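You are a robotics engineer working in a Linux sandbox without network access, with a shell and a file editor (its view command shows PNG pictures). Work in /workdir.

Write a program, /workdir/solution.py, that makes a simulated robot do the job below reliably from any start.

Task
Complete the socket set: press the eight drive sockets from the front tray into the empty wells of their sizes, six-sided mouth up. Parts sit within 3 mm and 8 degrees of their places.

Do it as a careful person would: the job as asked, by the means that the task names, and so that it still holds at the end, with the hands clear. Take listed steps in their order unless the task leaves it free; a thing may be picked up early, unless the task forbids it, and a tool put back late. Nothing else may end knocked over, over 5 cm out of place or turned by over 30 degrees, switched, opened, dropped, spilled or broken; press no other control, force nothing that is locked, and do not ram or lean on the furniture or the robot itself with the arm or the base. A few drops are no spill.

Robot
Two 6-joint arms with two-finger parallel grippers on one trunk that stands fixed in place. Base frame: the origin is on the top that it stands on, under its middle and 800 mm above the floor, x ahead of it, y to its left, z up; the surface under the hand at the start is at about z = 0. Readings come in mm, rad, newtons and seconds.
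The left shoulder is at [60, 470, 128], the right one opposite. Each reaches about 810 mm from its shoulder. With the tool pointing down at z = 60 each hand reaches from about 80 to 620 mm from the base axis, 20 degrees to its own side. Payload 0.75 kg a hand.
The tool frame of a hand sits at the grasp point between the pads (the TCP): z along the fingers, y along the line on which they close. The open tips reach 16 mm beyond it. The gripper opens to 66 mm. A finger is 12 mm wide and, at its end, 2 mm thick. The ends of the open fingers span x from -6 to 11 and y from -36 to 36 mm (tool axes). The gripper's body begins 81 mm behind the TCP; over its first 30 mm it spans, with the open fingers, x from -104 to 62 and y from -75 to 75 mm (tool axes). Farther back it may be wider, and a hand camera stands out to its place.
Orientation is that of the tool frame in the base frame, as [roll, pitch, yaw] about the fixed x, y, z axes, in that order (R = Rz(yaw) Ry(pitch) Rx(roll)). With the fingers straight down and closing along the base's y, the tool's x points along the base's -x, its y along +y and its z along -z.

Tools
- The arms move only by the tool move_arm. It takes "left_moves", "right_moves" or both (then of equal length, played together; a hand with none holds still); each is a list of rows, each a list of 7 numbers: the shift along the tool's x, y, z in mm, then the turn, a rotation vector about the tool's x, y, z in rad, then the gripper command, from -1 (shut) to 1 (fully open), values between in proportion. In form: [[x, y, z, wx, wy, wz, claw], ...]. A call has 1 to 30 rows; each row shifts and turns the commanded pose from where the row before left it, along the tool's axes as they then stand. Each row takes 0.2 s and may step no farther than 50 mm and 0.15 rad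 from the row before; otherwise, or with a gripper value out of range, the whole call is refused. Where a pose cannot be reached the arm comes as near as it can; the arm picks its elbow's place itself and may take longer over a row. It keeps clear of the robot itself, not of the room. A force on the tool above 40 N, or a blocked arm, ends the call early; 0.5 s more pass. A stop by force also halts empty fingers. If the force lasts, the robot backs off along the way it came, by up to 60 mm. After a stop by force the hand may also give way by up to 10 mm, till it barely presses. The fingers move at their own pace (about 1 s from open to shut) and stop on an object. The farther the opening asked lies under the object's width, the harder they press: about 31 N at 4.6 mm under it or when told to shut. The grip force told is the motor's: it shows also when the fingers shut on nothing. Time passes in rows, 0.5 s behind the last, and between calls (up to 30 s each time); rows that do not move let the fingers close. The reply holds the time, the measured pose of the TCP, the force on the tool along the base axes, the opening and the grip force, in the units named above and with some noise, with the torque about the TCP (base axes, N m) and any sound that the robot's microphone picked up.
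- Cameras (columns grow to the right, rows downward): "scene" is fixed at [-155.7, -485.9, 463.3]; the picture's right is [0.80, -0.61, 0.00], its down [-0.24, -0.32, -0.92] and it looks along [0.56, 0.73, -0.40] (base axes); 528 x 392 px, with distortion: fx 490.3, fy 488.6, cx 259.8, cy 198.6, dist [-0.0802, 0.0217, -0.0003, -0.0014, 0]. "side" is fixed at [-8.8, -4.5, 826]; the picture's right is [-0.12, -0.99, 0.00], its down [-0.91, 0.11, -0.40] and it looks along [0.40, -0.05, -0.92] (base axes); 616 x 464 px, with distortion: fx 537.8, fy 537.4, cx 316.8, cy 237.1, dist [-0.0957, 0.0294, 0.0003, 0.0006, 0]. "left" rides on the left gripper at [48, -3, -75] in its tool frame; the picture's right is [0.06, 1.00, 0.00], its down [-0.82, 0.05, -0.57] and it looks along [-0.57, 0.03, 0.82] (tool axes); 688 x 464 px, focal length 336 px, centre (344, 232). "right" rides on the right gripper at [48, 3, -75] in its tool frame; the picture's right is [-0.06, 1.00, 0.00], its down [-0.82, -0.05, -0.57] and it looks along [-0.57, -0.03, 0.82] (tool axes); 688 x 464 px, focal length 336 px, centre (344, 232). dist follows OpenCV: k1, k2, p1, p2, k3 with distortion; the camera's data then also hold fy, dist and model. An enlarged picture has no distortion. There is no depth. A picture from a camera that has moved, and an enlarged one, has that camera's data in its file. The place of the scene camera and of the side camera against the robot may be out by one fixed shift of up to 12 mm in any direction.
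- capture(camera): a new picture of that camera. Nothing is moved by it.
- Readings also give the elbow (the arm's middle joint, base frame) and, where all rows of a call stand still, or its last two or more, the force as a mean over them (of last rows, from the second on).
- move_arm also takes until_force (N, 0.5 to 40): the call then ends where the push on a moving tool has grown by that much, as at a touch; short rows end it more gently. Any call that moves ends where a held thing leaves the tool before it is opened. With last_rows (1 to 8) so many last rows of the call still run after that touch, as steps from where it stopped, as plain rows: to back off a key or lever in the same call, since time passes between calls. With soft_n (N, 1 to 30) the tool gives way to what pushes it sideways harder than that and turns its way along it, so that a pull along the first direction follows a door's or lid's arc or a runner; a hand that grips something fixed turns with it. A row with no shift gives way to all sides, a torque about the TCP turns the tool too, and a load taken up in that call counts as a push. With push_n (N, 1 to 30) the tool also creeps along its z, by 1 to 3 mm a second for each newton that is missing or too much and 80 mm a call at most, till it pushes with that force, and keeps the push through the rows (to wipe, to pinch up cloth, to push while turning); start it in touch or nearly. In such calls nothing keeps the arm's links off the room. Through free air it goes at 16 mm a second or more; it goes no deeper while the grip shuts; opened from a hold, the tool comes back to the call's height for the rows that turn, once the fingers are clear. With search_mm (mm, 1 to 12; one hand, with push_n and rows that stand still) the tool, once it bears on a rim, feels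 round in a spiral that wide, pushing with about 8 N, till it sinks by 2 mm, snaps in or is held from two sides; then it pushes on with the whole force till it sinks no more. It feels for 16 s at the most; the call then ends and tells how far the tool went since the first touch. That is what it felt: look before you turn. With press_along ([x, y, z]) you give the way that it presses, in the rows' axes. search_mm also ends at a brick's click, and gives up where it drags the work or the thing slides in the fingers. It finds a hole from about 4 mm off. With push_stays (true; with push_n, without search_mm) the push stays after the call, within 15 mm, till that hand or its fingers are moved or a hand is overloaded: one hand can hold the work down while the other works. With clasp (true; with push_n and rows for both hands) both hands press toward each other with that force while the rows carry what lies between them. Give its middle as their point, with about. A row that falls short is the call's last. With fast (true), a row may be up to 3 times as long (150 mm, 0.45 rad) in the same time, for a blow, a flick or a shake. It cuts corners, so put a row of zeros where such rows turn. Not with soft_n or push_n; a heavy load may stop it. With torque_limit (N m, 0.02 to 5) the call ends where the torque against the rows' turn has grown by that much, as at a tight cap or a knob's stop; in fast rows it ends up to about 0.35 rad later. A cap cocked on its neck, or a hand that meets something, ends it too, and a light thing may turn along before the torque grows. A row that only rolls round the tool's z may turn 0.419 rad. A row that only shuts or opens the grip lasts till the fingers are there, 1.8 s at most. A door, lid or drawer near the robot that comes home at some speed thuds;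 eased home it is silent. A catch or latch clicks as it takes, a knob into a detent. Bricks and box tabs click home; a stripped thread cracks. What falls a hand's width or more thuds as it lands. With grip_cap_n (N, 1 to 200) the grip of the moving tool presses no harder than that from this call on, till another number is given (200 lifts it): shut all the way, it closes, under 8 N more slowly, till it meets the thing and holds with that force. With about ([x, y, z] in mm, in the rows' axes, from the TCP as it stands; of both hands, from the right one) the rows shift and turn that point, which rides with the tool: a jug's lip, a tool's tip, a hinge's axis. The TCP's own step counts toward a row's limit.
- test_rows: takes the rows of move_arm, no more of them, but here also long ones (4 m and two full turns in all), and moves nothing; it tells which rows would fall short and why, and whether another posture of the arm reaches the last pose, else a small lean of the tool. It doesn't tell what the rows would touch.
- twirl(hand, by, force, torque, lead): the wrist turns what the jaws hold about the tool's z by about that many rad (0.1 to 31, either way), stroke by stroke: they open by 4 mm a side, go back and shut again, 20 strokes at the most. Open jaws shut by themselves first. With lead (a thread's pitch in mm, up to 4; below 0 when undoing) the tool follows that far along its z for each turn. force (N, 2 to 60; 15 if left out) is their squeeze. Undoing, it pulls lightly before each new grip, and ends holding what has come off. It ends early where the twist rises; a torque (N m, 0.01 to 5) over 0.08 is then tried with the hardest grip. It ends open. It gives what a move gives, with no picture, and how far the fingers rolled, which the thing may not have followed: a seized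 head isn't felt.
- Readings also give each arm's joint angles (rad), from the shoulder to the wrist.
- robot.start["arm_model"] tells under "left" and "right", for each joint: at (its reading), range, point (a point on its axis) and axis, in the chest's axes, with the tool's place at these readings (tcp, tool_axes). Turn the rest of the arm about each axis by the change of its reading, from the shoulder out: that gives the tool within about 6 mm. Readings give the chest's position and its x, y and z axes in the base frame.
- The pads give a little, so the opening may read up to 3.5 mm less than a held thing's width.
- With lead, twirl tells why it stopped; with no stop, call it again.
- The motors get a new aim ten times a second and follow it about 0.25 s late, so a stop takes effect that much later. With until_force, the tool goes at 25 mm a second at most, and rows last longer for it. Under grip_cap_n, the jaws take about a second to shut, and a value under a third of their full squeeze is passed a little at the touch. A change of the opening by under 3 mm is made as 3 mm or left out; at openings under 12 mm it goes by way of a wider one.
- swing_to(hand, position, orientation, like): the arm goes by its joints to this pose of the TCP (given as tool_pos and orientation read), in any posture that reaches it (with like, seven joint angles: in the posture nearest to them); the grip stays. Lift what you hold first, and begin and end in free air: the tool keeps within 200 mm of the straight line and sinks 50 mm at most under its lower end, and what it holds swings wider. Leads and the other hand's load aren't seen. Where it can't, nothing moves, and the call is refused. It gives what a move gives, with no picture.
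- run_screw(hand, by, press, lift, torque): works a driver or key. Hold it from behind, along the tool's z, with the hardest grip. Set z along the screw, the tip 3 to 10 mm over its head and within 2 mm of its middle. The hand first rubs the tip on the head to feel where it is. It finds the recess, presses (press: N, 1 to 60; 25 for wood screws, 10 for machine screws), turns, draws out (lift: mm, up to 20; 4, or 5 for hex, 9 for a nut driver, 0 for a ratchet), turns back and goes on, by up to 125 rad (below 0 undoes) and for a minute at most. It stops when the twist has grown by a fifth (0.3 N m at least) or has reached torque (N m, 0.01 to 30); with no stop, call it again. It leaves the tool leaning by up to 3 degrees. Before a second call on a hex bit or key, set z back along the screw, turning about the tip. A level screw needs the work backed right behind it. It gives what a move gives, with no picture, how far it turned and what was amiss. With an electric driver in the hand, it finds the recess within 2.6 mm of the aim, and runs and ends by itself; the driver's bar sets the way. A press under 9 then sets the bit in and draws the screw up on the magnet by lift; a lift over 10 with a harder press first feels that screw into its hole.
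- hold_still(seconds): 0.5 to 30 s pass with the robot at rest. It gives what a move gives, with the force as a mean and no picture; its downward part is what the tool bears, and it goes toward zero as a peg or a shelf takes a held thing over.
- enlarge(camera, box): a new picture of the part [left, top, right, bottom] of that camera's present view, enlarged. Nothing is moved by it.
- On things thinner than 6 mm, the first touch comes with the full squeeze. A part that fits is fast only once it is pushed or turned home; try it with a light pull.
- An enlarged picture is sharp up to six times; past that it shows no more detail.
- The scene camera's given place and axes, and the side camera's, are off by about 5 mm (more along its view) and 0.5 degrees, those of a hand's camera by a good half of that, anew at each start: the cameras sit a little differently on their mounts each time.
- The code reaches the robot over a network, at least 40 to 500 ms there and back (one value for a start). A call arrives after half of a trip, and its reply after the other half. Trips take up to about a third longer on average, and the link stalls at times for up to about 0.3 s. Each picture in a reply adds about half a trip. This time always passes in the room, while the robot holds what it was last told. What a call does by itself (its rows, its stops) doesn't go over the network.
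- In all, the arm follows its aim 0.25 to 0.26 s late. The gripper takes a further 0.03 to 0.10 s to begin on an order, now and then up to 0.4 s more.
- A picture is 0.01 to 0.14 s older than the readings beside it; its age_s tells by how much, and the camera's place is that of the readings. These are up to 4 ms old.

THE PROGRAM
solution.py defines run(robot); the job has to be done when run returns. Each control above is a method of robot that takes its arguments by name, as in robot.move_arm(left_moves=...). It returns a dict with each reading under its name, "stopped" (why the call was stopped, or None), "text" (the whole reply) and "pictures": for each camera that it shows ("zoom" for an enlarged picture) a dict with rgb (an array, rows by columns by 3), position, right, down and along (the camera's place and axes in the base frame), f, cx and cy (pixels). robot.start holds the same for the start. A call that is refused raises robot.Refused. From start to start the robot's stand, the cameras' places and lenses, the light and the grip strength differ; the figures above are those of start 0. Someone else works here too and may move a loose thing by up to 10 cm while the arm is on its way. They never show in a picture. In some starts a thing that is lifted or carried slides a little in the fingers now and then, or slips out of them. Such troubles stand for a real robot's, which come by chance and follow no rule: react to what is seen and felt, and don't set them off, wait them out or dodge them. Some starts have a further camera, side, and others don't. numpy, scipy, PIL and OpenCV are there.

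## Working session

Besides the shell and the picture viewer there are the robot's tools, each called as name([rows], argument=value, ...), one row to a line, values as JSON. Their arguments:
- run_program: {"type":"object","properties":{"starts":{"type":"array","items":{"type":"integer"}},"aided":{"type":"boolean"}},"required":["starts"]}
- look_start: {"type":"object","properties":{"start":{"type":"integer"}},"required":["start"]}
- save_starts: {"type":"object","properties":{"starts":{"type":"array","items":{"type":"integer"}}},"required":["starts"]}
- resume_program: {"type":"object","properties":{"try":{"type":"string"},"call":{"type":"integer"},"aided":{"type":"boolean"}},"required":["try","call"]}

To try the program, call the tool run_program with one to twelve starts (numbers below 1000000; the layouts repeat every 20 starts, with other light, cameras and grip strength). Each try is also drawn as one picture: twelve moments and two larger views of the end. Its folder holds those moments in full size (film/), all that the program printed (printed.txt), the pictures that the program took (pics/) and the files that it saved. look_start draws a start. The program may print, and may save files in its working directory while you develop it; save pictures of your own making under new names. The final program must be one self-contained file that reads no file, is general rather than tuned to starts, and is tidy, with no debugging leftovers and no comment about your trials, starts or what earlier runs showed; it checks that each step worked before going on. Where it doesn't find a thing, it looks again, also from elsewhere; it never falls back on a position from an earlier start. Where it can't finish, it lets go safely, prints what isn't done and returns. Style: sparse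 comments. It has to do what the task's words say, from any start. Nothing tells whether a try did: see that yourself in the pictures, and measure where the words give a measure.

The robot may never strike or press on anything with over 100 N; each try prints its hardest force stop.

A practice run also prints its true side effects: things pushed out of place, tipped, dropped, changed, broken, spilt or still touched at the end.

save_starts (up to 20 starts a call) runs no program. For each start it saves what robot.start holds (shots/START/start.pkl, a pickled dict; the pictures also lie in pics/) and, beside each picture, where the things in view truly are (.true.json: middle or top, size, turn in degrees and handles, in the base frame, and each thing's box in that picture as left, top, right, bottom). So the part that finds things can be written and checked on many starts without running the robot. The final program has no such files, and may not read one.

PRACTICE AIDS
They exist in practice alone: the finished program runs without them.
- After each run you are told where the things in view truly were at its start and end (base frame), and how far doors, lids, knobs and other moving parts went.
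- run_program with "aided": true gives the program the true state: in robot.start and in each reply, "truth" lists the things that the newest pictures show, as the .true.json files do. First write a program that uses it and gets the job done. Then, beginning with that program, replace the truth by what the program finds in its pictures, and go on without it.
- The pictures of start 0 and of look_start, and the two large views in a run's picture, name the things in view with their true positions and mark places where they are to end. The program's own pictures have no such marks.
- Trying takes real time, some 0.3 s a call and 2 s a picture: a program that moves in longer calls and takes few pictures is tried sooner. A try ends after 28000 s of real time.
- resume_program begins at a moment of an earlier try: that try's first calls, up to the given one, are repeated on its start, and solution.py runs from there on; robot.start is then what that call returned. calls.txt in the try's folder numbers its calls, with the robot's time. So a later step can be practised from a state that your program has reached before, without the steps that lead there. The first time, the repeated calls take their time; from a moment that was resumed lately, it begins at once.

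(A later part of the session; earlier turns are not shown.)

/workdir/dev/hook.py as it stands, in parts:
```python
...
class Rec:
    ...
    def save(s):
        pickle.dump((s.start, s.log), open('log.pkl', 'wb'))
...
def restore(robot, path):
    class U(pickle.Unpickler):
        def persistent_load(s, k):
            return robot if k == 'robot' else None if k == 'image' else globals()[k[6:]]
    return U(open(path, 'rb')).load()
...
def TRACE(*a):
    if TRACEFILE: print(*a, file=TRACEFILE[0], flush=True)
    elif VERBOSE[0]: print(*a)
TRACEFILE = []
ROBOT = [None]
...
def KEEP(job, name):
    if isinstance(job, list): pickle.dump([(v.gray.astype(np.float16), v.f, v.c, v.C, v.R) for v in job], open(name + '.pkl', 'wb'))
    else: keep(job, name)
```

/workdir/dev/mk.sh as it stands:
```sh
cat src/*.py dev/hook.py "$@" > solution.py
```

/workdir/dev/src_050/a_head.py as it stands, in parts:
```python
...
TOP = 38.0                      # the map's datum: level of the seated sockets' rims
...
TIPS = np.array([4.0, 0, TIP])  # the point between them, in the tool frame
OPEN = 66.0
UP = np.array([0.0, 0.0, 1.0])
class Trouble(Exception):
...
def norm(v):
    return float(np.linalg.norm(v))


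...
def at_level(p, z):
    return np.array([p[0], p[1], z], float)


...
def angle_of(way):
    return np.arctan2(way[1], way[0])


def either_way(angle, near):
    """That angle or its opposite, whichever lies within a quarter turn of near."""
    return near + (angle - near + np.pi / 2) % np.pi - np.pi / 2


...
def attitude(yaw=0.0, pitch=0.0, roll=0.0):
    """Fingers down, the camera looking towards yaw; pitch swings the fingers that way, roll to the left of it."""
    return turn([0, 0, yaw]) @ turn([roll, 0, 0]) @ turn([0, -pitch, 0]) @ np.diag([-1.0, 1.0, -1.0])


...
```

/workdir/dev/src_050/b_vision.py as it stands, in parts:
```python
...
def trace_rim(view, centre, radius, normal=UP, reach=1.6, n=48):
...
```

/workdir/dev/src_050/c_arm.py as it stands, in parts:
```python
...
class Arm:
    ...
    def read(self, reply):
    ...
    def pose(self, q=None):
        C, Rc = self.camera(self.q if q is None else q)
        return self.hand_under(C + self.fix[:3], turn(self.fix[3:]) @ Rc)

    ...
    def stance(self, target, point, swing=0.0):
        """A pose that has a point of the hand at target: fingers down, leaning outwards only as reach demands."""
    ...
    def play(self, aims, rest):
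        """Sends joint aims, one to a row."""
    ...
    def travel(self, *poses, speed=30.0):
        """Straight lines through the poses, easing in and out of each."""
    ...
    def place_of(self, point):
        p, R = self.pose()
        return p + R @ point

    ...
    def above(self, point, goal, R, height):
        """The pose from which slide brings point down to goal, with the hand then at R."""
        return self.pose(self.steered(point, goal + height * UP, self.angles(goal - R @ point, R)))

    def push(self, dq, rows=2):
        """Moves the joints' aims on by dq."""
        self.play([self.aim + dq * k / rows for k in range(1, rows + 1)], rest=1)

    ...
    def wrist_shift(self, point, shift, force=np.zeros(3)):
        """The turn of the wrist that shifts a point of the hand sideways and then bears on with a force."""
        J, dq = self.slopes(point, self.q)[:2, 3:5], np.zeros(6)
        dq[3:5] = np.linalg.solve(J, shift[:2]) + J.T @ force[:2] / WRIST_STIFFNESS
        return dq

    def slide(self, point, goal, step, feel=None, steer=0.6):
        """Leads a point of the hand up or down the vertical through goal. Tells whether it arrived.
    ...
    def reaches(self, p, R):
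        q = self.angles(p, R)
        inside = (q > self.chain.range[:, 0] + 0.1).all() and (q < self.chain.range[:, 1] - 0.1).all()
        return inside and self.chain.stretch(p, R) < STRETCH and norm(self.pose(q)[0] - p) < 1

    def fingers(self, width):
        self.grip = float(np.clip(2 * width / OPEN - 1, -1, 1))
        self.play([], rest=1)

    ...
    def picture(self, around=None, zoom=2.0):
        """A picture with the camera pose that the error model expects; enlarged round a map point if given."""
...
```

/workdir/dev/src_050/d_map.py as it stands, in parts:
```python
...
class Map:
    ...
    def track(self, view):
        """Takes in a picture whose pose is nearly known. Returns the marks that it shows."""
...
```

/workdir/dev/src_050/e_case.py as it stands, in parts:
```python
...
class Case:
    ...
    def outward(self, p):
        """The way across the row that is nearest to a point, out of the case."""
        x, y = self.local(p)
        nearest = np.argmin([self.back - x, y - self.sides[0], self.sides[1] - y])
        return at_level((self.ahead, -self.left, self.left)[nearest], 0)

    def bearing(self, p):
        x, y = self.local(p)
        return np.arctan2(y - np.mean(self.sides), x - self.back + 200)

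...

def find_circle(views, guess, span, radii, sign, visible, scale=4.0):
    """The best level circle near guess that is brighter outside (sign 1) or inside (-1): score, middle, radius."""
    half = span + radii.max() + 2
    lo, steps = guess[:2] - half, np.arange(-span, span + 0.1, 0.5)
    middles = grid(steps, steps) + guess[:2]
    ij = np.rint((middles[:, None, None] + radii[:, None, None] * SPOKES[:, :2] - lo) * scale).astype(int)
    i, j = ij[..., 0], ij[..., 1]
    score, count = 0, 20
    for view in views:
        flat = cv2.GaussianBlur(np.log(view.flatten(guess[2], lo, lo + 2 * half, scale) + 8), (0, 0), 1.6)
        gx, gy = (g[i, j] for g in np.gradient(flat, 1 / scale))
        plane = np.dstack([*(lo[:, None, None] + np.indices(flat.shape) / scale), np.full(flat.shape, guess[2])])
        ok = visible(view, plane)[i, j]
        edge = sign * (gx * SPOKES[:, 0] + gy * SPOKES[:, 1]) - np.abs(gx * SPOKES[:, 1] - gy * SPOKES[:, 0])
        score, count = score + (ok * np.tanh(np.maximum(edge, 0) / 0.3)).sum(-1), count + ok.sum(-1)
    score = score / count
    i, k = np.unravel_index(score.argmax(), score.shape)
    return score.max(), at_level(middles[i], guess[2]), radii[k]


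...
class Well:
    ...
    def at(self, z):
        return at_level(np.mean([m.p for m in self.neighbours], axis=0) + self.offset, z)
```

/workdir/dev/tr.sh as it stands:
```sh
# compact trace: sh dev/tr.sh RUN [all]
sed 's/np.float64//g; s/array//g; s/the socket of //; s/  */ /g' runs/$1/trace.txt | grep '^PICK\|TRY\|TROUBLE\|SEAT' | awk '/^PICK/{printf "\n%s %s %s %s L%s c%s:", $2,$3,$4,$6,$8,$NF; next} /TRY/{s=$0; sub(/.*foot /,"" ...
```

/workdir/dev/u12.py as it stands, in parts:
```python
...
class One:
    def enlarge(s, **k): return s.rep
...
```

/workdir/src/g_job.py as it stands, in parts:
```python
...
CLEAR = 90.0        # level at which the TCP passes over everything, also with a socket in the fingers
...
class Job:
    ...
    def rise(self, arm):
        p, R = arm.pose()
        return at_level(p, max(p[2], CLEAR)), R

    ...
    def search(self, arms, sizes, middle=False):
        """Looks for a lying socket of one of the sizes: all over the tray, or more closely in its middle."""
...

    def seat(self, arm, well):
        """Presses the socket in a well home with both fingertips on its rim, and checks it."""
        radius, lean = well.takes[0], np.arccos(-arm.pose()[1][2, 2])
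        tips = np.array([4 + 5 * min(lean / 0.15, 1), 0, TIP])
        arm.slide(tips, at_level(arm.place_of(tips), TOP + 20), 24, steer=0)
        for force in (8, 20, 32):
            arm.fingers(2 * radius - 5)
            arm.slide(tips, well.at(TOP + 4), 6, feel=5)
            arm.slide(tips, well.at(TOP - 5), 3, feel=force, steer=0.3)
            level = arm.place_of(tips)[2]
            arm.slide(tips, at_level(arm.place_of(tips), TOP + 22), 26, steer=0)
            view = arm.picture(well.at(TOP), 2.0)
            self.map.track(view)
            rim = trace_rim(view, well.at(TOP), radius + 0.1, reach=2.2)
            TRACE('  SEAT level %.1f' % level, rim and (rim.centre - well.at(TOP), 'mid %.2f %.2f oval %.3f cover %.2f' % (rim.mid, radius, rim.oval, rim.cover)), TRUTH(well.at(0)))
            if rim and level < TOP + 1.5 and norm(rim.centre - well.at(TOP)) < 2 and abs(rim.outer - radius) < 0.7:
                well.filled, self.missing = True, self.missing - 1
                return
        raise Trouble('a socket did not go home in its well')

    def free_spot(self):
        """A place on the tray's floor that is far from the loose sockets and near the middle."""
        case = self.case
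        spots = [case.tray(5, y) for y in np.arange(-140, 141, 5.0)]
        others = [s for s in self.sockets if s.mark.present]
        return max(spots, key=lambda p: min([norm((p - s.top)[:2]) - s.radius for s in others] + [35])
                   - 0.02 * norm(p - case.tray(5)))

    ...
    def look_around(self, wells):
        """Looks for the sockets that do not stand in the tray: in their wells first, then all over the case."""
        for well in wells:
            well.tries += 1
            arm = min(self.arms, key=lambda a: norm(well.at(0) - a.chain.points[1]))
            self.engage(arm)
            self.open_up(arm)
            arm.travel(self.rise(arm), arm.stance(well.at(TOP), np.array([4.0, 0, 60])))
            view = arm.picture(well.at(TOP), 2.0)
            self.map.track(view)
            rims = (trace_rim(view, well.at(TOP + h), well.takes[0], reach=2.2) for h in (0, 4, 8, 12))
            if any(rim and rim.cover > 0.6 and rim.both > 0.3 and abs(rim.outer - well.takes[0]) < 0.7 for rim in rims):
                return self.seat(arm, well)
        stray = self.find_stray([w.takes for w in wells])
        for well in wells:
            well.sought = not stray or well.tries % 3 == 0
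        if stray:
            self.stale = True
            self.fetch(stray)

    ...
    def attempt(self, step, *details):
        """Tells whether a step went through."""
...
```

View /workdir/v/a.png

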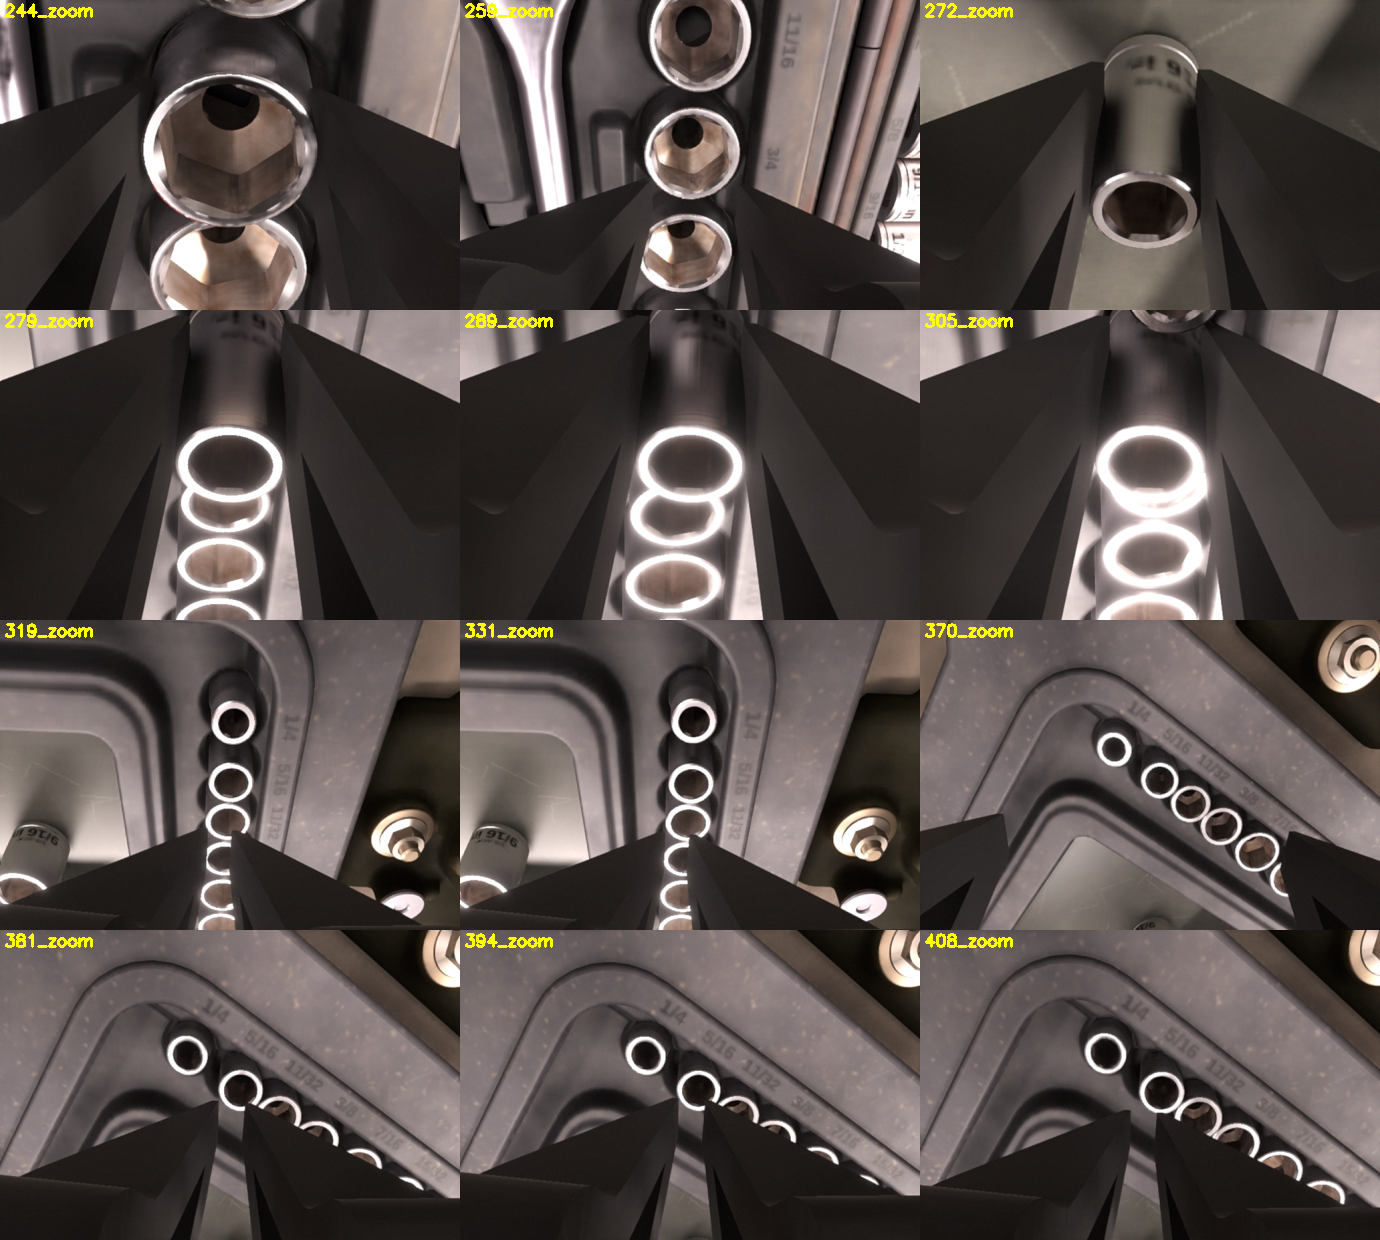

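```bash
cd /workdir; cat > dev/first.py <<'E'
_run = run
def run(robot):
    TRACEFILE.append(open('trace.txt', 'w'))
    robot = ROBOT[0] = Rec(robot)
    job = Job(robot)
    try:
        for _ in range(20):
            wells = [w for w in job.wells if not w.filled and w.tries < 10]
            job.attempt(job.next_step, wells)
            small = min(job.wells, key=lambda w: w.radius)
            if small.tries: break
    finally:
        robot.save()
E
sh dev/mk.sh dev/first.py; python -c "import solution"
```

```text
(no output)
```

run_program(starts=[56], aided=true)

```text
start 56: the program ran to its end; ended at 418 s after 300 calls; force stops 0; side effects: none; picture: runs/052_start56/film.png
truly, at the start (base frame, mm): three-eighths drive socket middle [261.0, 108.0, 23.0], turned -90.0 degrees; three-eighths drive socket middle [260.0, -64.0, 23.0], turned -90.0 degrees; three-eighths drive socket middle [260.0, 22.0, 23.0], turned 83.0 degrees; three-eighths drive socket middle [279.0, 151.0, 21.0], turned 83.0 degrees; three-eighths drive socket middle [260.0, -150.0, 21.0], turned 78.0 degrees; three-eighths drive socket middle [278.0, -21.0, 21.0], turned 87.0 degrees; quarter drive socket middle [279.0, 65.0, 20.0], turned 80.0 degrees; quarter drive socket middle [270.0, -116.0, 20.0], turned -9.0 degrees; small ratchet release button middle [352.0, 163.0, 36.0], slid to -0.0 (shut 0.0, open 2.0); small ratchet reversing lever middle [351.0, 144.0, 36.0], turned to -24.0 degrees (shut -24.0, open 24.0); small ratchet middle [352.0, 102.0, 30.0], turned -90.0 degrees; quarter drive socket middle [329.0, 220.0, 26.0], turned -42.0 degrees; quarter drive socket middle [310.0, 220.0, 26.0], turned 89.0 degrees; quarter drive socket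 middle [351.0, 218.0, 26.0], turned 150.0 degrees; large ratchet release button middle [421.0, 166.0, 36.0], slid to -0.0 (shut 0.0, open 2.0); large ratchet reversing lever middle [419.0, 142.0, 36.0], turned to -24.0 degrees (shut -24.0, open 24.0)
truly, at the end (base frame, mm): three-eighths drive socket middle [458.0, 29.0, 23.0], turned -120.0 degrees; three-eighths drive socket middle [458.0, 97.0, 23.0], turned -115.0 degrees; three-eighths drive socket middle [260.0, 22.0, 23.0], turned 83.0 degrees; three-eighths drive socket middle [279.0, 151.0, 21.0], turned 83.0 degrees; three-eighths drive socket middle [260.0, -150.0, 21.0], turned 78.0 degrees; three-eighths drive socket middle [278.0, -21.0, 21.0], turned 87.0 degrees; quarter drive socket middle [279.0, 65.0, 20.0], turned 80.0 degrees; quarter drive socket middle [228.0, 220.0, 26.0], turned 57.0 degrees; quarter drive socket middle [242.0, 220.0, 26.0], turned 36.0 degrees; quarter drive socket middle [214.0, 220.0, 26.0], turned 98.0 degrees; quarter drive socket middle [257.0, 220.0, 26.0], turned -105.0 degrees; quarter drive socket middle [274.0, 220.0, 26.0], turned 90.0 degrees; quarter drive socket middle [291.0, 220.0, 26.0], turned 88.0 degrees; flange nut middle [260.0, 282.0, 23.0], turned -90.0 degrees; wide stud washer middle [260.0, 282.0, 19.0], turned -90.0 degrees; quarter drive socket middle [310.0, 220.0, 26.0], turned 89.0 degrees
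truly, parts that move: small ratchet release button slides from 0 (shut) to 2 (open) mm: -0 at the start, -0 to -0 on the way, -0 at the end; small ratchet reversing lever turns from -24 (shut) to 24 (open) degrees: -24 at the start, -24 to -24 on the way, -24 at the end; large ratchet release button slides from 0 (shut) to 2 (open) mm: -0 at the start, -0 to -0 on the way, -0 at the end; large ratchet reversing lever turns from -24 (shut) to 24 (open) degrees: -24 at the start, -24 to -24 on the way, -24 at the end
```

```bash
cd /workdir; awk '/PICK the socket of 1[12] x 25/{p=1} p' runs/052_start56/trace.txt | sed 's/np.float64//g; s/array//g' | cut -c1-190; sed -n 244,296p runs/051_start56/calls.txt | awk '{printf "%s:%s:%s ", $1,$2,substr($4,1,1)}'
cat > solution.py <<'E'
def run(robot):
    s = robot.start
    print({k: s[k] for k in ('left_tool_pos', 'left_wrist_force', 'left_grip_width') if k in s})
    rep = robot.capture(camera='left')
    for t in rep['truth']:
        if 'quarter' in t['name'] and t['centre'][1] > 200 and t['centre'][0] < 280: print(t['centre'], t['tilt'])
E
```

```text
PICK the socket of 11 x 25 mm left lean 14 [ 263.93 -112.61   32.73] call 247
   grasp 0.0 14.0 11.600000000000001
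      z 62.9 off [ 1.2 -1.3] rub 0.2 [ 1.  -1.5  1.8] [  4.  13. -10.   6.   4.   1.]
      z 48.1 off [0.5 1. ] rub 0.1 [-3.6 11.2 -0.8] [ 3.  0. -1. 12. -8. -3.]
      z 44.7 off [0.4 0.2] rub 0.1 [-3.5  8.6  0.1] [ 3.  3.  0. 15. -9. -3.]
      z 38.5 off [-0.9 -1.1] rub 0.1 [-2.5 11.2 -1.3] [  3.  -2.   7.   6. -11.  -2.]
      z 35.5 off [-0.2 -1.4] rub 0.1 [0.  0.3 0.7] [ 3. -2.  9.  6. -8. -1.]
      z 33.3 off [ 0.4 -0.5] rub 0.1 [-0.4  0.   1.4] [ 3.  0.  9.  9. -8. -1.]
   calibrate [ 0.99 -0.    5.73] [ 0.6  -0.4   5.83] (([ 0.8 , -0.18,  5.78]), (5.629180646586637), (5.719930133088531), (0.9166666666666666), (0.0031366623358713673))
      z 64.2 off [1.1 1.3] rub 1.2 [-0.6  0.4  1.2] [-1. 11.  5.  3. -4. -0.]
      z 58.6 off [0.6 0.4] rub 1.5 [ 0.4 -0.2  1.5] [-1. 11.  4.  4.  0.  0.]
      z 54.0 off [ 0.8 -0.3] rub 1.9 [0.7 0.2 1.9] [ 0. 14.  2.  5.  5.  2.]
      z 48.3 off [-0.4  1.5] rub 1.8 [-0.3  0.4  0.9] [ 0. 13.  2.  4. -2. -0.]
   held [ 0.83 -0.18  5.93] 12.9 score 0.96 unswung 0.96 10.8
   shown fix [-0.05  0.14 -0.08] ([214.0, 220.0, 26.0], 0, 12.0) [218.06 225.52  60.41]
      z 44.0 off [-0.6  0.7] rub 1.7 [-0.3  1.4  0.8] [ 1. 13.  2.  2. -3. -0.]
      z 41.7 off [-0.3 -0.5] rub 1.7 [ 0.3 -1.   1.2] [ 1. 17.  0.  0.  2. -0.]
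      z 37.5 off [0.5 0.8] rub 1.7 [-0.4  1.1  2. ] [ 1. 13.  0.  5. -1. -5.]
      z 32.8 off [0.3 1.3] rub 1.7 [-0.5  1.   1.7] [ 2.  9.  1.  6. -3. -3.]
      z 31.7 off [0.1 1.3] rub 1.7 [-0.8  2.3  4.3] [ 1. 11. -0.  7. -5. -4.]
    at [ 0.1  1.6 31.7] 4.3 1.6500000000000004
   held [ 0.83 -0.18  5.93] 12.9 score 0.95 unswung 0.95 10.8
  TRY 0 foot [0.1 1.6 4.7] tip z 46.5 tilt 4.3 ([214.0, 220.0, 26.0], 0, 12.0) call 273
      z 41.7 off [ 0.5 -3.2] rub 1.7 [ 1.3 -2.7 -0.9] [ 1. -5.  1.  4.  1. -5.]
      z 39.3 off [ 0.2 -0.5] rub 1.7 [ 0.1 -0.9  1.7] [ 1. 14. -0.  4.  2. -5.]
      z 35.6 off [-0.3  0.1] rub 1.7 [0.1 0.3 1.6] [ 1. 15. -1.  3.  1. -5.]
      z 32.6 off [-0.8  1.1] rub 1.7 [-1.3  0.2  0.8] [ 2. 14. -1. -1. -3.  5.]
      z 31.0 off [-1.   0.6] rub 1.7 [-0.3  1.9  1.3] [ 2. 14. -2. -3. -2.  5.]
      z 30.5 off [-0.9  0.2] rub 1.7 [-0.9  0.5  0.9] [ 2. 18. -2. -6. -4.  5.]
      z 27.4 off [0.6 1.2] rub 1.7 [ 0.3  1.9 -0.5] [ 2. 11. -1.  1. -5.  2.]
      z 26.9 off [1.1 0.8] rub 1.7 [-0.2  1.4  1.3] [ 2. 14. -1.  5. -6. -2.]
      z 25.3 off [1.4 0. ] rub 1.7 [0.5 0.8 2.5] [ 2. 14. -1. 10. -3. -9.]
      z 24.2 off [0.3 0.1] rub 1.7 [-1.6  2.1  1.2] [ 2. 16. -1.  6. -5. -8.]
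      z 20.9 off [0.1 0.4] rub 1.7 [2.  2.9 2.6] [ 2. 10. -2.  7. -3. -7.]
    at [ 0.1 -0.2 20.9] 2.6 1.6500000000000004
   held [ 0.83 -0.18  5.93] 12.9 score 0.94 unswung 0.94 10.8
  TRY 1 foot [ 0.1 -0.1 -6.1] tip z 35.7 tilt 4.8 ([214.0, 220.0, 26.0], 0, 12.0) call 286
      z 60.5 off [-0.3 -2.2] rub 1.7 [ 2.  -3.6 -1.2] [ 0. -3. -2.  6.  8. -0.]
      z 56.6 off [-1.9 -2.5] rub 1.7 [ 0.4 -0.4  2.1] [ 1. 15. -2.  4.  7. -2.]
      z 49.2 off [-1.2  0.4] rub 1.7 [-0.5  0.7  1.2] [ 1. 10. -3.  3.  4. -2.]
      z 44.2 off [-0.1  0. ] rub 1.7 [-1.4  1.3  1.3] [ 2. 13. -3.  3.  4. -2.]
      z 41.7 off [-0.3 -0.1] rub 1.7 [-1.9  0.9  0.7] [ 2. 12. -4.  2.  5. -2.]
      z 38.0 off [0.7 1.6] rub 1.7 [-0.2  3.1  0.4] [ 2.  9. -3.  9. -1. -7.]
      z 37.6 off [0.8 1.1] rub 1.7 [-1.8  3.7  7.2] [ 2. 19. -3. 10. -4.  2.]
      z 37.6 off [1.3 1.2] rub 1.7 [-3.5  7.7 17.1] [ 3. 29. -3. 12. -9.  2.]
      z 59.6 off [-0.5 -4.4] rub 1.7 [ 2.  -2.2 -0.9] [ 1. -6. -2.  7.  8. -5.]
  SEAT level 37.6 (([-0.04, -0.39,  0.  ]), 'mid 5.17 5.72 oval 0.014 cover 0.85') ([214.0, 220.0, 26.0], 0, 12.0)
244:349.4:e 245:349.8:c 246:351.3:m 247:352.6:m 248:353.9:m 249:355.2:m 250:356.5:m 251:357.8:m 252:358.7:m 253:358.9:e 254:360.4:m 255:361.6:m 256:362.9:m 257:364.2:m 258:365.5:m 259:366.8:m 260:368.1:m 261:369.4:m 262:370.6:m 263:377.3:m 264:378.6:m 265:379.9:m 266:386.6:m 267:387.5:m 268:387.6:e 269:388.9:m 270:390.0:m 271:391.3:m 272:392.4:m 273:393.8:m 274:395.1:m 275:396.3:m 276:397.6:m 277:398.9:m 278:400.2:m 279:401.5:m 280:402.3:m 281:402.5:e 282:403.7:m 283:405.0:m 284:406.2:m 285:407.5:m 286:408.8:m 287:410.1:m 288:411.4:m 289:412.7:m 290:414.0:m 291:415.3:m 292:416.2:m 293:416.3:e 294:417.6:m 295:418.8:m 296:420.1:m 
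```

resume_program(try="051_start56", call=268, aided=true)

```text
start 56: the program ran to its end; ended at 388 s after 1 calls; force stops 0; side effects: case is still touched; socket14in is still touched; picture: runs/053_start56/film.png
truly, at the start (base frame, mm): three-eighths drive socket middle [261.0, 108.0, 23.0], turned -90.0 degrees; three-eighths drive socket middle [260.0, -64.0, 23.0], turned -90.0 degrees; three-eighths drive socket middle [260.0, 22.0, 23.0], turned 83.0 degrees; three-eighths drive socket middle [279.0, 151.0, 21.0], turned 83.0 degrees; three-eighths drive socket middle [260.0, -150.0, 21.0], turned 78.0 degrees; three-eighths drive socket middle [278.0, -21.0, 21.0], turned 87.0 degrees; quarter drive socket middle [279.0, 65.0, 20.0], turned 80.0 degrees; quarter drive socket middle [270.0, -116.0, 20.0], turned -9.0 degrees; small ratchet release button middle [352.0, 163.0, 36.0], slid to -0.0 (shut 0.0, open 2.0); small ratchet reversing lever middle [351.0, 144.0, 36.0], turned to -24.0 degrees (shut -24.0, open 24.0); small ratchet middle [352.0, 102.0, 30.0], turned -90.0 degrees; quarter drive socket middle [329.0, 220.0, 26.0], turned -42.0 degrees; quarter drive socket middle [310.0, 220.0, 26.0], turned 89.0 degrees; quarter drive socket middle [351.0, 218.0, 26.0], turned 150.0 degrees; large ratchet release button middle [421.0, 166.0, 36.0], slid to -0.0 (shut 0.0, open 2.0); large ratchet reversing lever middle [419.0, 142.0, 36.0], turned to -24.0 degrees (shut -24.0, open 24.0)
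truly, at the end (base frame, mm): three-eighths drive socket middle [458.0, 30.0, 23.0], turned -120.0 degrees; three-eighths drive socket middle [459.0, 97.0, 23.0], turned -109.0 degrees; three-eighths drive socket middle [260.0, 22.0, 23.0], turned 83.0 degrees; three-eighths drive socket middle [279.0, 151.0, 21.0], turned 83.0 degrees; three-eighths drive socket middle [260.0, -150.0, 21.0], turned 78.0 degrees; three-eighths drive socket middle [278.0, -21.0, 21.0], turned 87.0 degrees; quarter drive socket middle [279.0, 65.0, 20.0], turned 80.0 degrees; quarter drive socket middle [228.0, 219.0, 37.0], turned 62.0 degrees; quarter drive socket middle [214.0, 220.0, 26.0], turned 98.0 degrees; quarter drive socket middle [242.0, 220.0, 26.0], turned 36.0 degrees; quarter drive socket middle [257.0, 220.0, 26.0], turned -105.0 degrees; quarter drive socket middle [274.0, 220.0, 26.0], turned 90.0 degrees; quarter drive socket middle [291.0, 220.0, 26.0], turned 88.0 degrees; flange nut middle [260.0, 282.0, 23.0], turned -90.0 degrees; wide stud washer middle [260.0, 282.0, 19.0], turned -90.0 degrees; quarter drive socket middle [310.0, 220.0, 26.0], turned 89.0 degrees
truly, parts that move: small ratchet release button slides from 0 (shut) to 2 (open) mm: -0 at the start, -0 to -0 on the way, -0 at the end; small ratchet reversing lever turns from -24 (shut) to 24 (open) degrees: -24 at the start, -24 to -24 on the way, -24 at the end; large ratchet release button slides from 0 (shut) to 2 (open) mm: -0 at the start, -0 to -0 on the way, -0 at the end; large ratchet reversing lever turns from -24 (shut) to 24 (open) degrees: -24 at the start, -24 to -24 on the way, -24 at the end
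{'left_tool_pos': [214.2, 209.3, 48.3], 'left_wrist_force': [-0.7, 2.8, 9.4], 'left_grip_width': 10.8}
[228.0, 219.0, 37.0] 5
[214.0, 220.0, 26.0] 0
[242.0, 220.0, 26.0] 0
[257.0, 220.0, 26.0] 0
[274.0, 220.0, 26.0] 0
```

```bash
cd /workdir; cat > solution.py <<'E'
def run(robot):
    s = robot.start
    print({k: s[k] for k in ('left_tool_pos', 'left_wrist_force', 'left_grip_width') if k in s})
    rep = robot.enlarge(camera='left', box=[172, 100, 516, 332])
    for t in rep['truth']:
        if 'quarter' in t['name'] and t['centre'][1] > 200 and t['centre'][0] < 280: print(t['centre'], t['tilt'])
E
```

```text
(no output)
```

resume_program(try="051_start56", call=272, aided=true)

```text
start 56: the program ran to its end; ended at 393 s after 1 calls; force stops 0; side effects: none; picture: runs/054_start56/film.png
truly, at the start (base frame, mm): three-eighths drive socket middle [261.0, 108.0, 23.0], turned -90.0 degrees; three-eighths drive socket middle [260.0, -64.0, 23.0], turned -90.0 degrees; three-eighths drive socket middle [260.0, 22.0, 23.0], turned 83.0 degrees; three-eighths drive socket middle [279.0, 151.0, 21.0], turned 83.0 degrees; three-eighths drive socket middle [260.0, -150.0, 21.0], turned 78.0 degrees; three-eighths drive socket middle [278.0, -21.0, 21.0], turned 87.0 degrees; quarter drive socket middle [279.0, 65.0, 20.0], turned 80.0 degrees; quarter drive socket middle [270.0, -116.0, 20.0], turned -9.0 degrees; small ratchet release button middle [352.0, 163.0, 36.0], slid to -0.0 (shut 0.0, open 2.0); small ratchet reversing lever middle [351.0, 144.0, 36.0], turned to -24.0 degrees (shut -24.0, open 24.0); small ratchet middle [352.0, 102.0, 30.0], turned -90.0 degrees; quarter drive socket middle [329.0, 220.0, 26.0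], turned -42.0 degrees; quarter drive socket middle [310.0, 220.0, 26.0], turned 89.0 degrees; quarter drive socket middle [351.0, 218.0, 26.0], turned 150.0 degrees; large ratchet release button middle [421.0, 166.0, 36.0], slid to -0.0 (shut 0.0, open 2.0); large ratchet reversing lever middle [419.0, 142.0, 36.0], turned to -24.0 degrees (shut -24.0, open 24.0)
truly, at the end (base frame, mm): three-eighths drive socket middle [458.0, 30.0, 23.0], turned -120.0 degrees; three-eighths drive socket middle [459.0, 97.0, 23.0], turned -109.0 degrees; three-eighths drive socket middle [260.0, 22.0, 23.0], turned 83.0 degrees; three-eighths drive socket middle [279.0, 151.0, 21.0], turned 83.0 degrees; three-eighths drive socket middle [260.0, -150.0, 21.0], turned 78.0 degrees; three-eighths drive socket middle [278.0, -21.0, 21.0], turned 87.0 degrees; quarter drive socket middle [279.0, 65.0, 20.0], turned 80.0 degrees; quarter drive socket middle [230.0, 220.0, 26.0], turned 50.0 degrees; quarter drive socket middle [214.0, 220.0, 26.0], turned 98.0 degrees; quarter drive socket middle [243.0, 220.0, 26.0], turned 36.0 degrees; quarter drive socket middle [257.0, 220.0, 26.0], turned -105.0 degrees; quarter drive socket middle [274.0, 220.0, 26.0], turned 90.0 degrees; quarter drive socket middle [291.0, 220.0, 26.0], turned 88.0 degrees; flange nut middle [260.0, 282.0, 23.0], turned -90.0 degrees; wide stud washer middle [260.0, 282.0, 19.0], turned -90.0 degrees; quarter drive socket middle [310.0, 220.0, 26.0], turned 89.0 degrees
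truly, parts that move: small ratchet release button slides from 0 (shut) to 2 (open) mm: -0 at the start, -0 to -0 on the way, -0 at the end; small ratchet reversing lever turns from -24 (shut) to 24 (open) degrees: -24 at the start, -24 to -24 on the way, -24 at the end; large ratchet release button slides from 0 (shut) to 2 (open) mm: -0 at the start, -0 to -0 on the way, -0 at the end; large ratchet reversing lever turns from -24 (shut) to 24 (open) degrees: -24 at the start, -24 to -24 on the way, -24 at the end
{'left_tool_pos': [212.2, 208.8, 71.5], 'left_wrist_force': [2.1, -2.5, -1.2], 'left_grip_width': 5.5}
[230.0, 220.0, 26.0] 0
[214.0, 220.0, 26.0] 0
[243.0, 220.0, 26.0] 0
[257.0, 220.0, 26.0] 0
[274.0, 220.0, 26.0] 0
```

```bash
cd /workdir; cat > dev/w3.py <<'E'
import glob,re,numpy as np
rows=[];multi=[]
for f in sorted(glob.glob('runs/0[345]*_start*/trace.txt')):
    run=f.split('/')[1]
    if not run.startswith(('034','046','050')): continue
    n=0
    for l in open(f):
        if l.startswith('PICK'): size=int(l.split()[4]); ln=int(l.split()[6]); n=0
        if l.startswith('  SEAT'):
            n+=1
            m=re.search(r'array\(\[(.*?)\]',l)
            if n>1 or not m: multi.append((run,size,l[:110]))
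            if m:
                v=[float(x) for x in m.group(1).split(',')]
                side = size<=14
                rows.append((size+0.1*ln,float(l.split()[2]),v[0] if side else v[1],v[1] if side else v[0]))
r=np.array(rows)
for lo,hi in ((13,15),(16,16.6),(16.6,17.5),(20,21),(21,23.5),(24,26),(27,29),(30,32)):
    s=r[(r[:,0]>=lo)&(r[:,0]<hi)]
    print(lo,len(s),'level %.1f..%.1f'%(s[:,1].min(),s[:,1].max()),'along mean %.2f sd %.2f range %.1f %.1f'%(s[:,2].mean(),s[:,2].std(),s[:,2].min(),s[:,2].max()),'across mean %.2f sd %.2f range %.1f %.1f'%(s[:,3].mean(),s[:,3].std(),s[:,3].min(),s[:,3].max()))
for m in multi: print(m)
E
python dev/w3.py; cat dev/drop.py | head -40; ls runs/052_start56/*.job
```

```text
13 30 level 36.1..38.4 along mean 0.28 sd 0.40 range -0.3 1.1 across mean 0.04 sd 0.33 range -0.9 0.5
16 30 level 36.7..38.9 along mean 0.06 sd 0.36 range -0.6 0.8 across mean -0.35 sd 0.32 range -0.7 0.4
16.6 30 level 37.1..38.4 along mean 0.23 sd 0.33 range -0.3 1.2 across mean -0.24 sd 0.30 range -0.7 0.5
20 30 level 37.7..39.0 along mean 0.29 sd 0.29 range -0.3 0.8 across mean 0.63 sd 0.29 range 0.0 1.0
21 30 level 36.5..38.9 along mean -0.40 sd 0.32 range -0.8 0.2 across mean 0.68 sd 0.31 range -0.0 1.1
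24 26 level 38.0..39.3 along mean 0.32 sd 0.37 range -0.5 1.0 across mean 0.69 sd 0.44 range -0.2 1.4
27 31 level 36.1..39.5 along mean -0.41 sd 0.30 range -0.9 0.4 across mean 0.33 sd 0.38 range -0.5 1.0
30 29 level 36.7..39.4 along mean -0.17 sd 0.53 range -1.0 0.6 across mean 0.46 sd 0.44 range -0.3 1.2
('034_start31', 25, "  SEAT level 39.1 (array([ 0.71, -0.91,  0.  ]), 'mid 11.67 12.51 oval 0.010 cover 0.81') None\n")
def drop(job, socket, rng, frac=None):
    """practice only: lets go of a socket part of the way to its well"""
    arm, lean = job.plan(socket.top, socket.well.at(52))
    if lean > 0.45: arm, lean = job.plan(socket.top, socket.top)
    job.pick(arm, socket, lean)
    hold = job.hold
    frac = frac or rng.uniform(0.5, 0.85)
    a, b = socket.top, socket.well.at(0) if job.plan(socket.well.at(52))[0] is arm and norm(socket.well.at(0) - socket.top) > 150 else job.case.tray(190, socket.top[1] * 0.9 + 30)
    spot = at_level(a + frac * (b - a) + rng.normal(0, 8, 3), 72)
    R = hold.upright(arm.heading(spot) + rng.uniform(-0.5, 0.5))
    way = unit(at_level(b - a, 0))
    arm.travel((job.rise(arm)[0] + 15 * UP, job.rise(arm)[1]), (spot - 12 * way + 10 * UP - R @ hold.foot, R))
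    arm.travel((spot - 12 * way - 8 * UP - R @ hold.foot, R))
    arm.grip = 2 * (2 * socket.radius + 14) / OPEN - 1
    arm.travel((spot + 22 * way - 8 * UP - R @ hold.foot, R), speed=24)
    arm.play([], rest=4)
    job.hold = None
    arm.travel((job.rise(arm)[0] + 20 * UP, R))
def attach(job, run):
    """gives the restored views their pictures back"""
    log = pickle.load(open('/workdir/runs/%s/log.pkl' % run, 'rb'))[1]
    call = int([f for f in os.listdir('/workdir/runs/' + run) if f.startswith('wells')][0][5:-4])
    pics = [list(r['pictures'].values())[0] for n, k, r in log[:call] if r.get('pictures')]
    for v, p in zip(job.map.views[:16], pics):
        v.gray, v.cache = p['rgb'].astype(np.float32).mean(axis=2), {}
        v.rgb = p['rgb']
        assert norm(v.C - p['position']) < 30
def pack(v): return dict(gray=v.gray.astype(np.float16), f=v.f, c=v.c, C=v.C, R=v.R, side=v.arm.side)
def collect(robot, run, seed):
    TRACEFILE.append(open('trace.txt', 'w'))
    robot = ROBOT[0] = Rec(robot)
    rng = np.random.default_rng(seed)
    try:
        job = restore(robot, '/workdir/runs/%s/' % run + [f for f in os.listdir('/workdir/runs/' + run) if f.startswith('wells')][0])
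        attach(job, run)
        first = job.map.views[:16]
        before = [(s.size, s.top.copy(), s.well.at(0)) for s in job.sockets]
        global KEEP; KEEP = lambda *a: None
        for s in sorted(job.sockets, key=lambda s: -s.top[1]):
            job.attempt(drop, job, s, rng)
runs/052_start56/pick123.job
runs/052_start56/pick189.job
runs/052_start56/pick247.job
runs/052_start56/wells123.job
```

```bash
cd /workdir; python - <<'E'
p='src/e_case.py'
s=open(p).read()
s=s.replace('''    def bearing(self, p):
''','''    def along(self, p):
        return np.cross(self.outward(p), UP)

    def bearing(self, p):
''')
s=s.replace('''def find_circle(views''','''def slip_in_row(view, place, radius, along):
    """How far along its row a seated socket stands from its place; None if the picture does not show it."""
    for slip in (0, 3, -3, 6, -6):
        rim = trace_rim(view, place + slip * along, radius + 0.1, reach=2.2)
        if rim and rim.cover > 0.45 and rim.oval < 0.05 and abs(rim.outer - radius) < 0.7:
            off = rim.centre - place
            if abs(off @ along) < 7 and norm(np.cross(off, along)) < 2:
                return off @ along
    return None


def find_circle(views''')
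open(p,'w').write(s)

p='src/g_job.py'
s=open(p).read()
old=s[s.index("    def seat(self, arm, well):"):s.index("    def free_spot(self):")]
new='''    def shift(self, arm, top, radius, by):
        """Grips a seated socket by its top and leads it along its row."""
        along, heading = self.case.along(top), arm.heading(top)
        attitudes = (attitude(yaw, lean) for yaw in (either_way(angle_of(along), heading), heading)
                     for lean in np.arange(0, 0.5, 0.05))
        R = next((R for R in attitudes if arm.reaches(top - R @ TIPS, R)), arm.pose()[1])
        arm.grip = 2 * (2 * radius + 7) / OPEN - 1
        arm.travel(arm.above(TIPS, top, R, 22))
        arm.slide(TIPS, top + 4 * UP, 6, feel=5)
        arm.slide(TIPS, top - 4 * UP, 2.5, feel=3)
        TRACE('   beside', arm.place_of(TIPS) - top, 'by %.1f' % by, R[:, 2], np.degrees(angle_of(-R[:, 0])).round(), 'call', len(self.robot.log))
        if arm.place_of(TIPS)[2] < TOP - 2:
            goal = arm.place_of(TIPS) @ along + by
            arm.fingers(0)
            for _ in range(8):
                left = goal - arm.place_of(TIPS) @ along
                TRACE('      left %.1f' % left, arm.force, arm.width)
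                if abs(left) < 0.4:
                    break
                arm.push(arm.wrist_shift(TIPS, np.clip(0.8 * left, -2, 2) * along))
            arm.fingers(2 * radius + 7)
            arm.play([], rest=2)
        arm.slide(TIPS, at_level(arm.place_of(TIPS), TOP + 22), 26, steer=0)

    def align(self, arm, well):
        """Brings a well's socket and its neighbours back if they have slid along the row. Tells whether it sits true."""
        along = self.case.along(well.at(0))
        posts = [(well.at(TOP), well.takes[0])] + [(mark.p, mark.outer) for mark in well.neighbours]
        arm.fingers(2 * well.takes[0] + 7)
        for k in range(6):
            view = arm.picture(well.at(TOP), 2.0)
            self.map.track(view)
            slips = [slip_in_row(view, place, radius, along) for place, radius in posts]
            TRACE('  ALIGN', [s and round(s, 1) for s in slips], TRUTHS(well.at(0)), 'call', len(self.robot.log))
            astray = [(*post, slip) for post, slip in zip(posts, slips) if slip and abs(slip) > 1.6]
            if slips[0] is None or not astray or k == 5:
                return slips[0] is not None and abs(slips[0]) < 2.2
            place, radius, slip = astray[0]
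            self.shift(arm, place + slip * along, radius, -slip)

    def seat(self, arm, well):
        """Presses the socket in a well home with both fingertips on its rim, and checks it."""
        arm.slide(TIPS, at_level(arm.place_of(TIPS), TOP + 20), 24, steer=0)
        for force in (8, 16, 26):
            lean = np.arccos(-arm.pose()[1][2, 2])
            tips = TIPS + [5 * min(lean / 0.15, 1), 0, 0]
            arm.fingers(2 * well.takes[0] - 5)
            arm.slide(tips, well.at(TOP + 4), 6, feel=5)
            arm.slide(tips, well.at(TOP - 5), 3, feel=force, steer=0.3)
            level = arm.place_of(tips)[2]
            arm.slide(tips, at_level(arm.place_of(tips), TOP + 22), 26, steer=0)
            TRACE('  SEAT level %.1f' % level)
            if level < TOP + 1.5 and self.align(arm, well):
                well.filled, self.missing = True, self.missing - 1
                return
        raise Trouble('a socket did not go home in its well')

'''
s=s.replace(old,new)
old=s[s.index("            rims = (trace_rim(view, well.at(TOP + h)"):s.index("        stray = self.find_stray")]
new='''            radius = well.takes[0]
            rims = (trace_rim(view, well.at(TOP + h), radius, reach=2.2) for h in (0, 4, 8, 12))
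            if (any(rim and rim.cover > 0.6 and rim.both > 0.3 and abs(rim.outer - radius) < 0.7 for rim in rims)
                    or slip_in_row(view, well.at(TOP), radius, self.case.along(well.at(0)))):
                return self.seat(arm, well)
'''
s=s.replace(old,new)
open(p,'w').write(s)

p='dev/hook.py'
s=open(p).read()
s+='''
def TRUTHS(p):
    for n, k, rep in reversed(ROBOT[0].log if ROBOT[0] else []):
        if rep.get('truth'):
            ts = [t for t in rep['truth'] if 'socket' in t['name']]
            ts = sorted(ts, key=lambda t: norm(np.array(t['centre'])[:2] - p[:2] + [3, -5]))[:4]
            return sorted([tuple(int(x) for x in t['centre']) + (t['tilt'],) for t in ts])
'''
open(p,'w').write(s)
E
cat > dev/sh1.py <<'E'
def run(robot):
    TRACEFILE.append(open('trace.txt', 'w'))
    robot = ROBOT[0] = Rec(robot)
    try:
        job = restore(robot, '/workdir/runs/052_start56/pick247.job')
        global KEEP; KEEP = lambda *a: None
        done = [w for w in job.wells if w.filled]
        small = min(job.wells, key=lambda w: w.radius)
        job.attempt(job.next_step, [w for w in job.wells if not w.filled])
        arm = job.arms[0]
        for well, by in ((small, 5), (small, -4), (done[0], 4), (done[1], -4)):
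            TRACE('DISPLACE', well.at(0), by)
            R = arm.stance(well.at(TOP), np.array([4.0, 0, 40]))
            arm.travel(job.rise(arm), (at_level(R[0], CLEAR), R[1]), R)
            job.map.track(arm.picture())
            job.shift(arm, well.at(TOP), well.takes[0], by)
            TRACE('RESULT', job.align(arm, well))
    finally:
        robot.save()
E
sh dev/mk.sh dev/sh1.py; python -c "import solution"
```

```text
(no output)
```

resume_program(try="052_start56", call=247, aided=true)

```text
start 56: the program ran to its end; ended at 519 s after 119 calls; force stops 0; side effects: none; picture: runs/055_start56/film.png
truly, at the start (base frame, mm): three-eighths drive socket middle [261.0, 108.0, 23.0], turned -90.0 degrees; three-eighths drive socket middle [260.0, -64.0, 23.0], turned -90.0 degrees; three-eighths drive socket middle [260.0, 22.0, 23.0], turned 83.0 degrees; three-eighths drive socket middle [279.0, 151.0, 21.0], turned 83.0 degrees; three-eighths drive socket middle [260.0, -150.0, 21.0], turned 78.0 degrees; three-eighths drive socket middle [278.0, -21.0, 21.0], turned 87.0 degrees; quarter drive socket middle [279.0, 65.0, 20.0], turned 80.0 degrees; quarter drive socket middle [270.0, -116.0, 20.0], turned -9.0 degrees; small ratchet release button middle [352.0, 163.0, 36.0], slid to -0.0 (shut 0.0, open 2.0); small ratchet reversing lever middle [351.0, 144.0, 36.0], turned to -24.0 degrees (shut -24.0, open 24.0); small ratchet middle [352.0, 102.0, 30.0], turned -90.0 degrees; quarter drive socket middle [329.0, 220.0, 26.0], turned -42.0 degrees; quarter drive socket middle [310.0, 220.0, 26.0], turned 89.0 degrees; quarter drive socket middle [351.0, 218.0, 26.0], turned 150.0 degrees; large ratchet release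 button middle [421.0, 166.0, 36.0], slid to -0.0 (shut 0.0, open 2.0); large ratchet reversing lever middle [419.0, 142.0, 36.0], turned to -24.0 degrees (shut -24.0, open 24.0)
truly, at the end (base frame, mm): three-eighths drive socket middle [458.0, 30.0, 23.0], turned -120.0 degrees; three-eighths drive socket middle [459.0, 97.0, 23.0], turned -116.0 degrees; three-eighths drive socket middle [260.0, 22.0, 23.0], turned 83.0 degrees; three-eighths drive socket middle [279.0, 151.0, 21.0], turned 83.0 degrees; three-eighths drive socket middle [260.0, -150.0, 21.0], turned 78.0 degrees; three-eighths drive socket middle [278.0, -21.0, 21.0], turned 87.0 degrees; quarter drive socket middle [279.0, 65.0, 20.0], turned 80.0 degrees; quarter drive socket middle [229.0, 220.0, 26.0], turned 62.0 degrees; three-eighths drive socket middle [459.0, -2.0, 23.0], turned -27.0 degrees; three-eighths drive socket middle [458.0, 65.0, 23.0], turned 46.0 degrees; three-eighths drive socket middle [459.0, -29.0, 23.0], turned -136.0 degrees; bit clip middle [404.0, -13.0, 22.0], turned -89.0 degrees; large ratchet middle [420.0, 81.0, 28.0], turned -90.0 degrees; spinner handle middle [387.0, 93.0, 24.0], turned -179.0 degrees; three-eighths drive deep socket middle [547.0, 24.0, 30.0], turned 90.0 degrees; three-eighths drive deep socket middle [547.0, 42.0, 30.0], turned -91.0 degrees
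truly, parts that move: small ratchet release button slides from 0 (shut) to 2 (open) mm: -0 at the start, -0 to -0 on the way, -0 at the end; small ratchet reversing lever turns from -24 (shut) to 24 (open) degrees: -24 at the start, -24 to -24 on the way, -24 at the end; large ratchet release button slides from 0 (shut) to 2 (open) mm: -0 at the start, -0 to -0 on the way, -0 at the end; large ratchet reversing lever turns from -24 (shut) to 24 (open) degrees: -24 at the start, -24 to -24 on the way, -24 at the end
```

```bash
cd /workdir; d=$(ls -d runs/055*); grep -v "^      z" $d/trace.txt | sed 's/np.float64//g; s/array//g' | cut -c1-200
```

```text
PICK the socket of 11 x 25 mm left lean 14 [ 263.93 -112.61   32.73] call 0
   grasp 0.0 14.0 11.600000000000001
   calibrate [ 1.76 -0.    4.44] [ 1.38 -0.4   4.53] (([ 1.46, -0.2 ,  4.51]), (5.610112169189625), (5.719930133088531), (0.9479166666666666), (0.002375826940673502))
   held [ 1.46 -0.2   4.51] 13.2 score 0.96 unswung 0.96 10.8
   shown fix [0.03 0.13 0.12] ([214.0, 220.0, 26.0], 0, 12.0) [218.4  224.51  60.78]
    at [ 0.1  1.3 32.4] 4.6 1.0260000000000002
   held [ 1.49 -0.2   4.66] 13.2 score 0.94 unswung 0.94 10.8
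  TRY 0 foot [0.2 1.2 5.2] tip z 46.0 tilt 4.3 ([214.0, 220.0, 26.0], 0, 12.0) call 27
    at [-0.  -1.4 27.3] 5.9 0.8434000000000001
    at [ 2.3 -1.1 27.2] 6.5 0.8434000000000001
   held [ 1.49 -0.2   4.66] 13.2 score 0.90 unswung 0.90 10.8
  TRY 1 foot [ 2.3 -1.1  0.2] tip z 40.9 tilt 4.2 ([214.0, 220.0, 26.0], 0, 12.0) call 40
    at [ 1.1  0.1 21.8] 1.0 0.8434000000000001
   held [ 1.49 -0.2   4.66] 13.2 score 0.93 unswung 0.93 10.8
  TRY 2 foot [ 1.1  0.1 -5.2] tip z 35.5 tilt 5.0 ([214.0, 220.0, 26.0], 0, 12.0) call 52
  SEAT level 38.6
  ALIGN [(1.1), (1.3), (-0.0)] [(214, 220, 26, 0), (229, 220, 26, 0), (243, 220, 26, 0), (257, 220, 26, 0)] call 64
DISPLACE [218.91 224.17   0.  ] 5
   beside [0.05 0.14 0.46] by 5.0 [ 0.  0. -1.] 0.0 call 73
  ALIGN [(1.1), (1.3), (0.0)] [(214, 220, 26, 0), (229, 220, 26, 0), (243, 220, 26, 0), (257, 220, 26, 0)] call 76
RESULT True
DISPLACE [218.89 224.24   0.  ] -4
   beside [ 0.77 -0.45  0.63] by -4.0 [ 0.  0. -1.] 0.0 call 85
  ALIGN [(1.0), (1.3), (-0.0)] [(214, 220, 26, 0), (229, 220, 26, 0), (243, 220, 26, 0), (257, 220, 26, 0)] call 88
RESULT True
DISPLACE [450.75 102.94   0.  ] 4
   beside [-1.55  1.86 -4.19] by 4.0 [ 0.  0. -1.] -90.0 call 95
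      left 2.9 [0.7 0.2 6.6] 24.0
      left 2.8 [-1.   1.5  6.8] 24.0
      left 3.0 [-7.4  7.9  4.7] 24.0
      left 2.6 [-0.6  3.1  7.9] 24.0
      left 2.9 [-1.9  5.3  7.3] 24.0
      left 2.3 [-0.2  3.9 10.4] 24.0
      left 2.3 [-7.7 11.3  6.7] 24.0
      left 2.0 [-7.1 11.9  9.1] 24.0
  ALIGN [(0.4), (0.1), None] [(458, 65, 23, 0), (459, 97, 23, 0), (460, 125, 23, 0), (460, 150, 25, 0)] call 110
RESULT True
DISPLACE [450.75  35.39   0.  ] -4
   beside [ 0.49 -0.9   2.05] by -4.0 [ 0.   -0.15 -0.99] -90.0 call 116
  ALIGN [(-0.4), (0.0), (-0.3)] [(458, 30, 23, 0), (458, 65, 23, 0), (459, -2, 23, 0), (459, 97, 23, 0)] call 119
RESULT True
```

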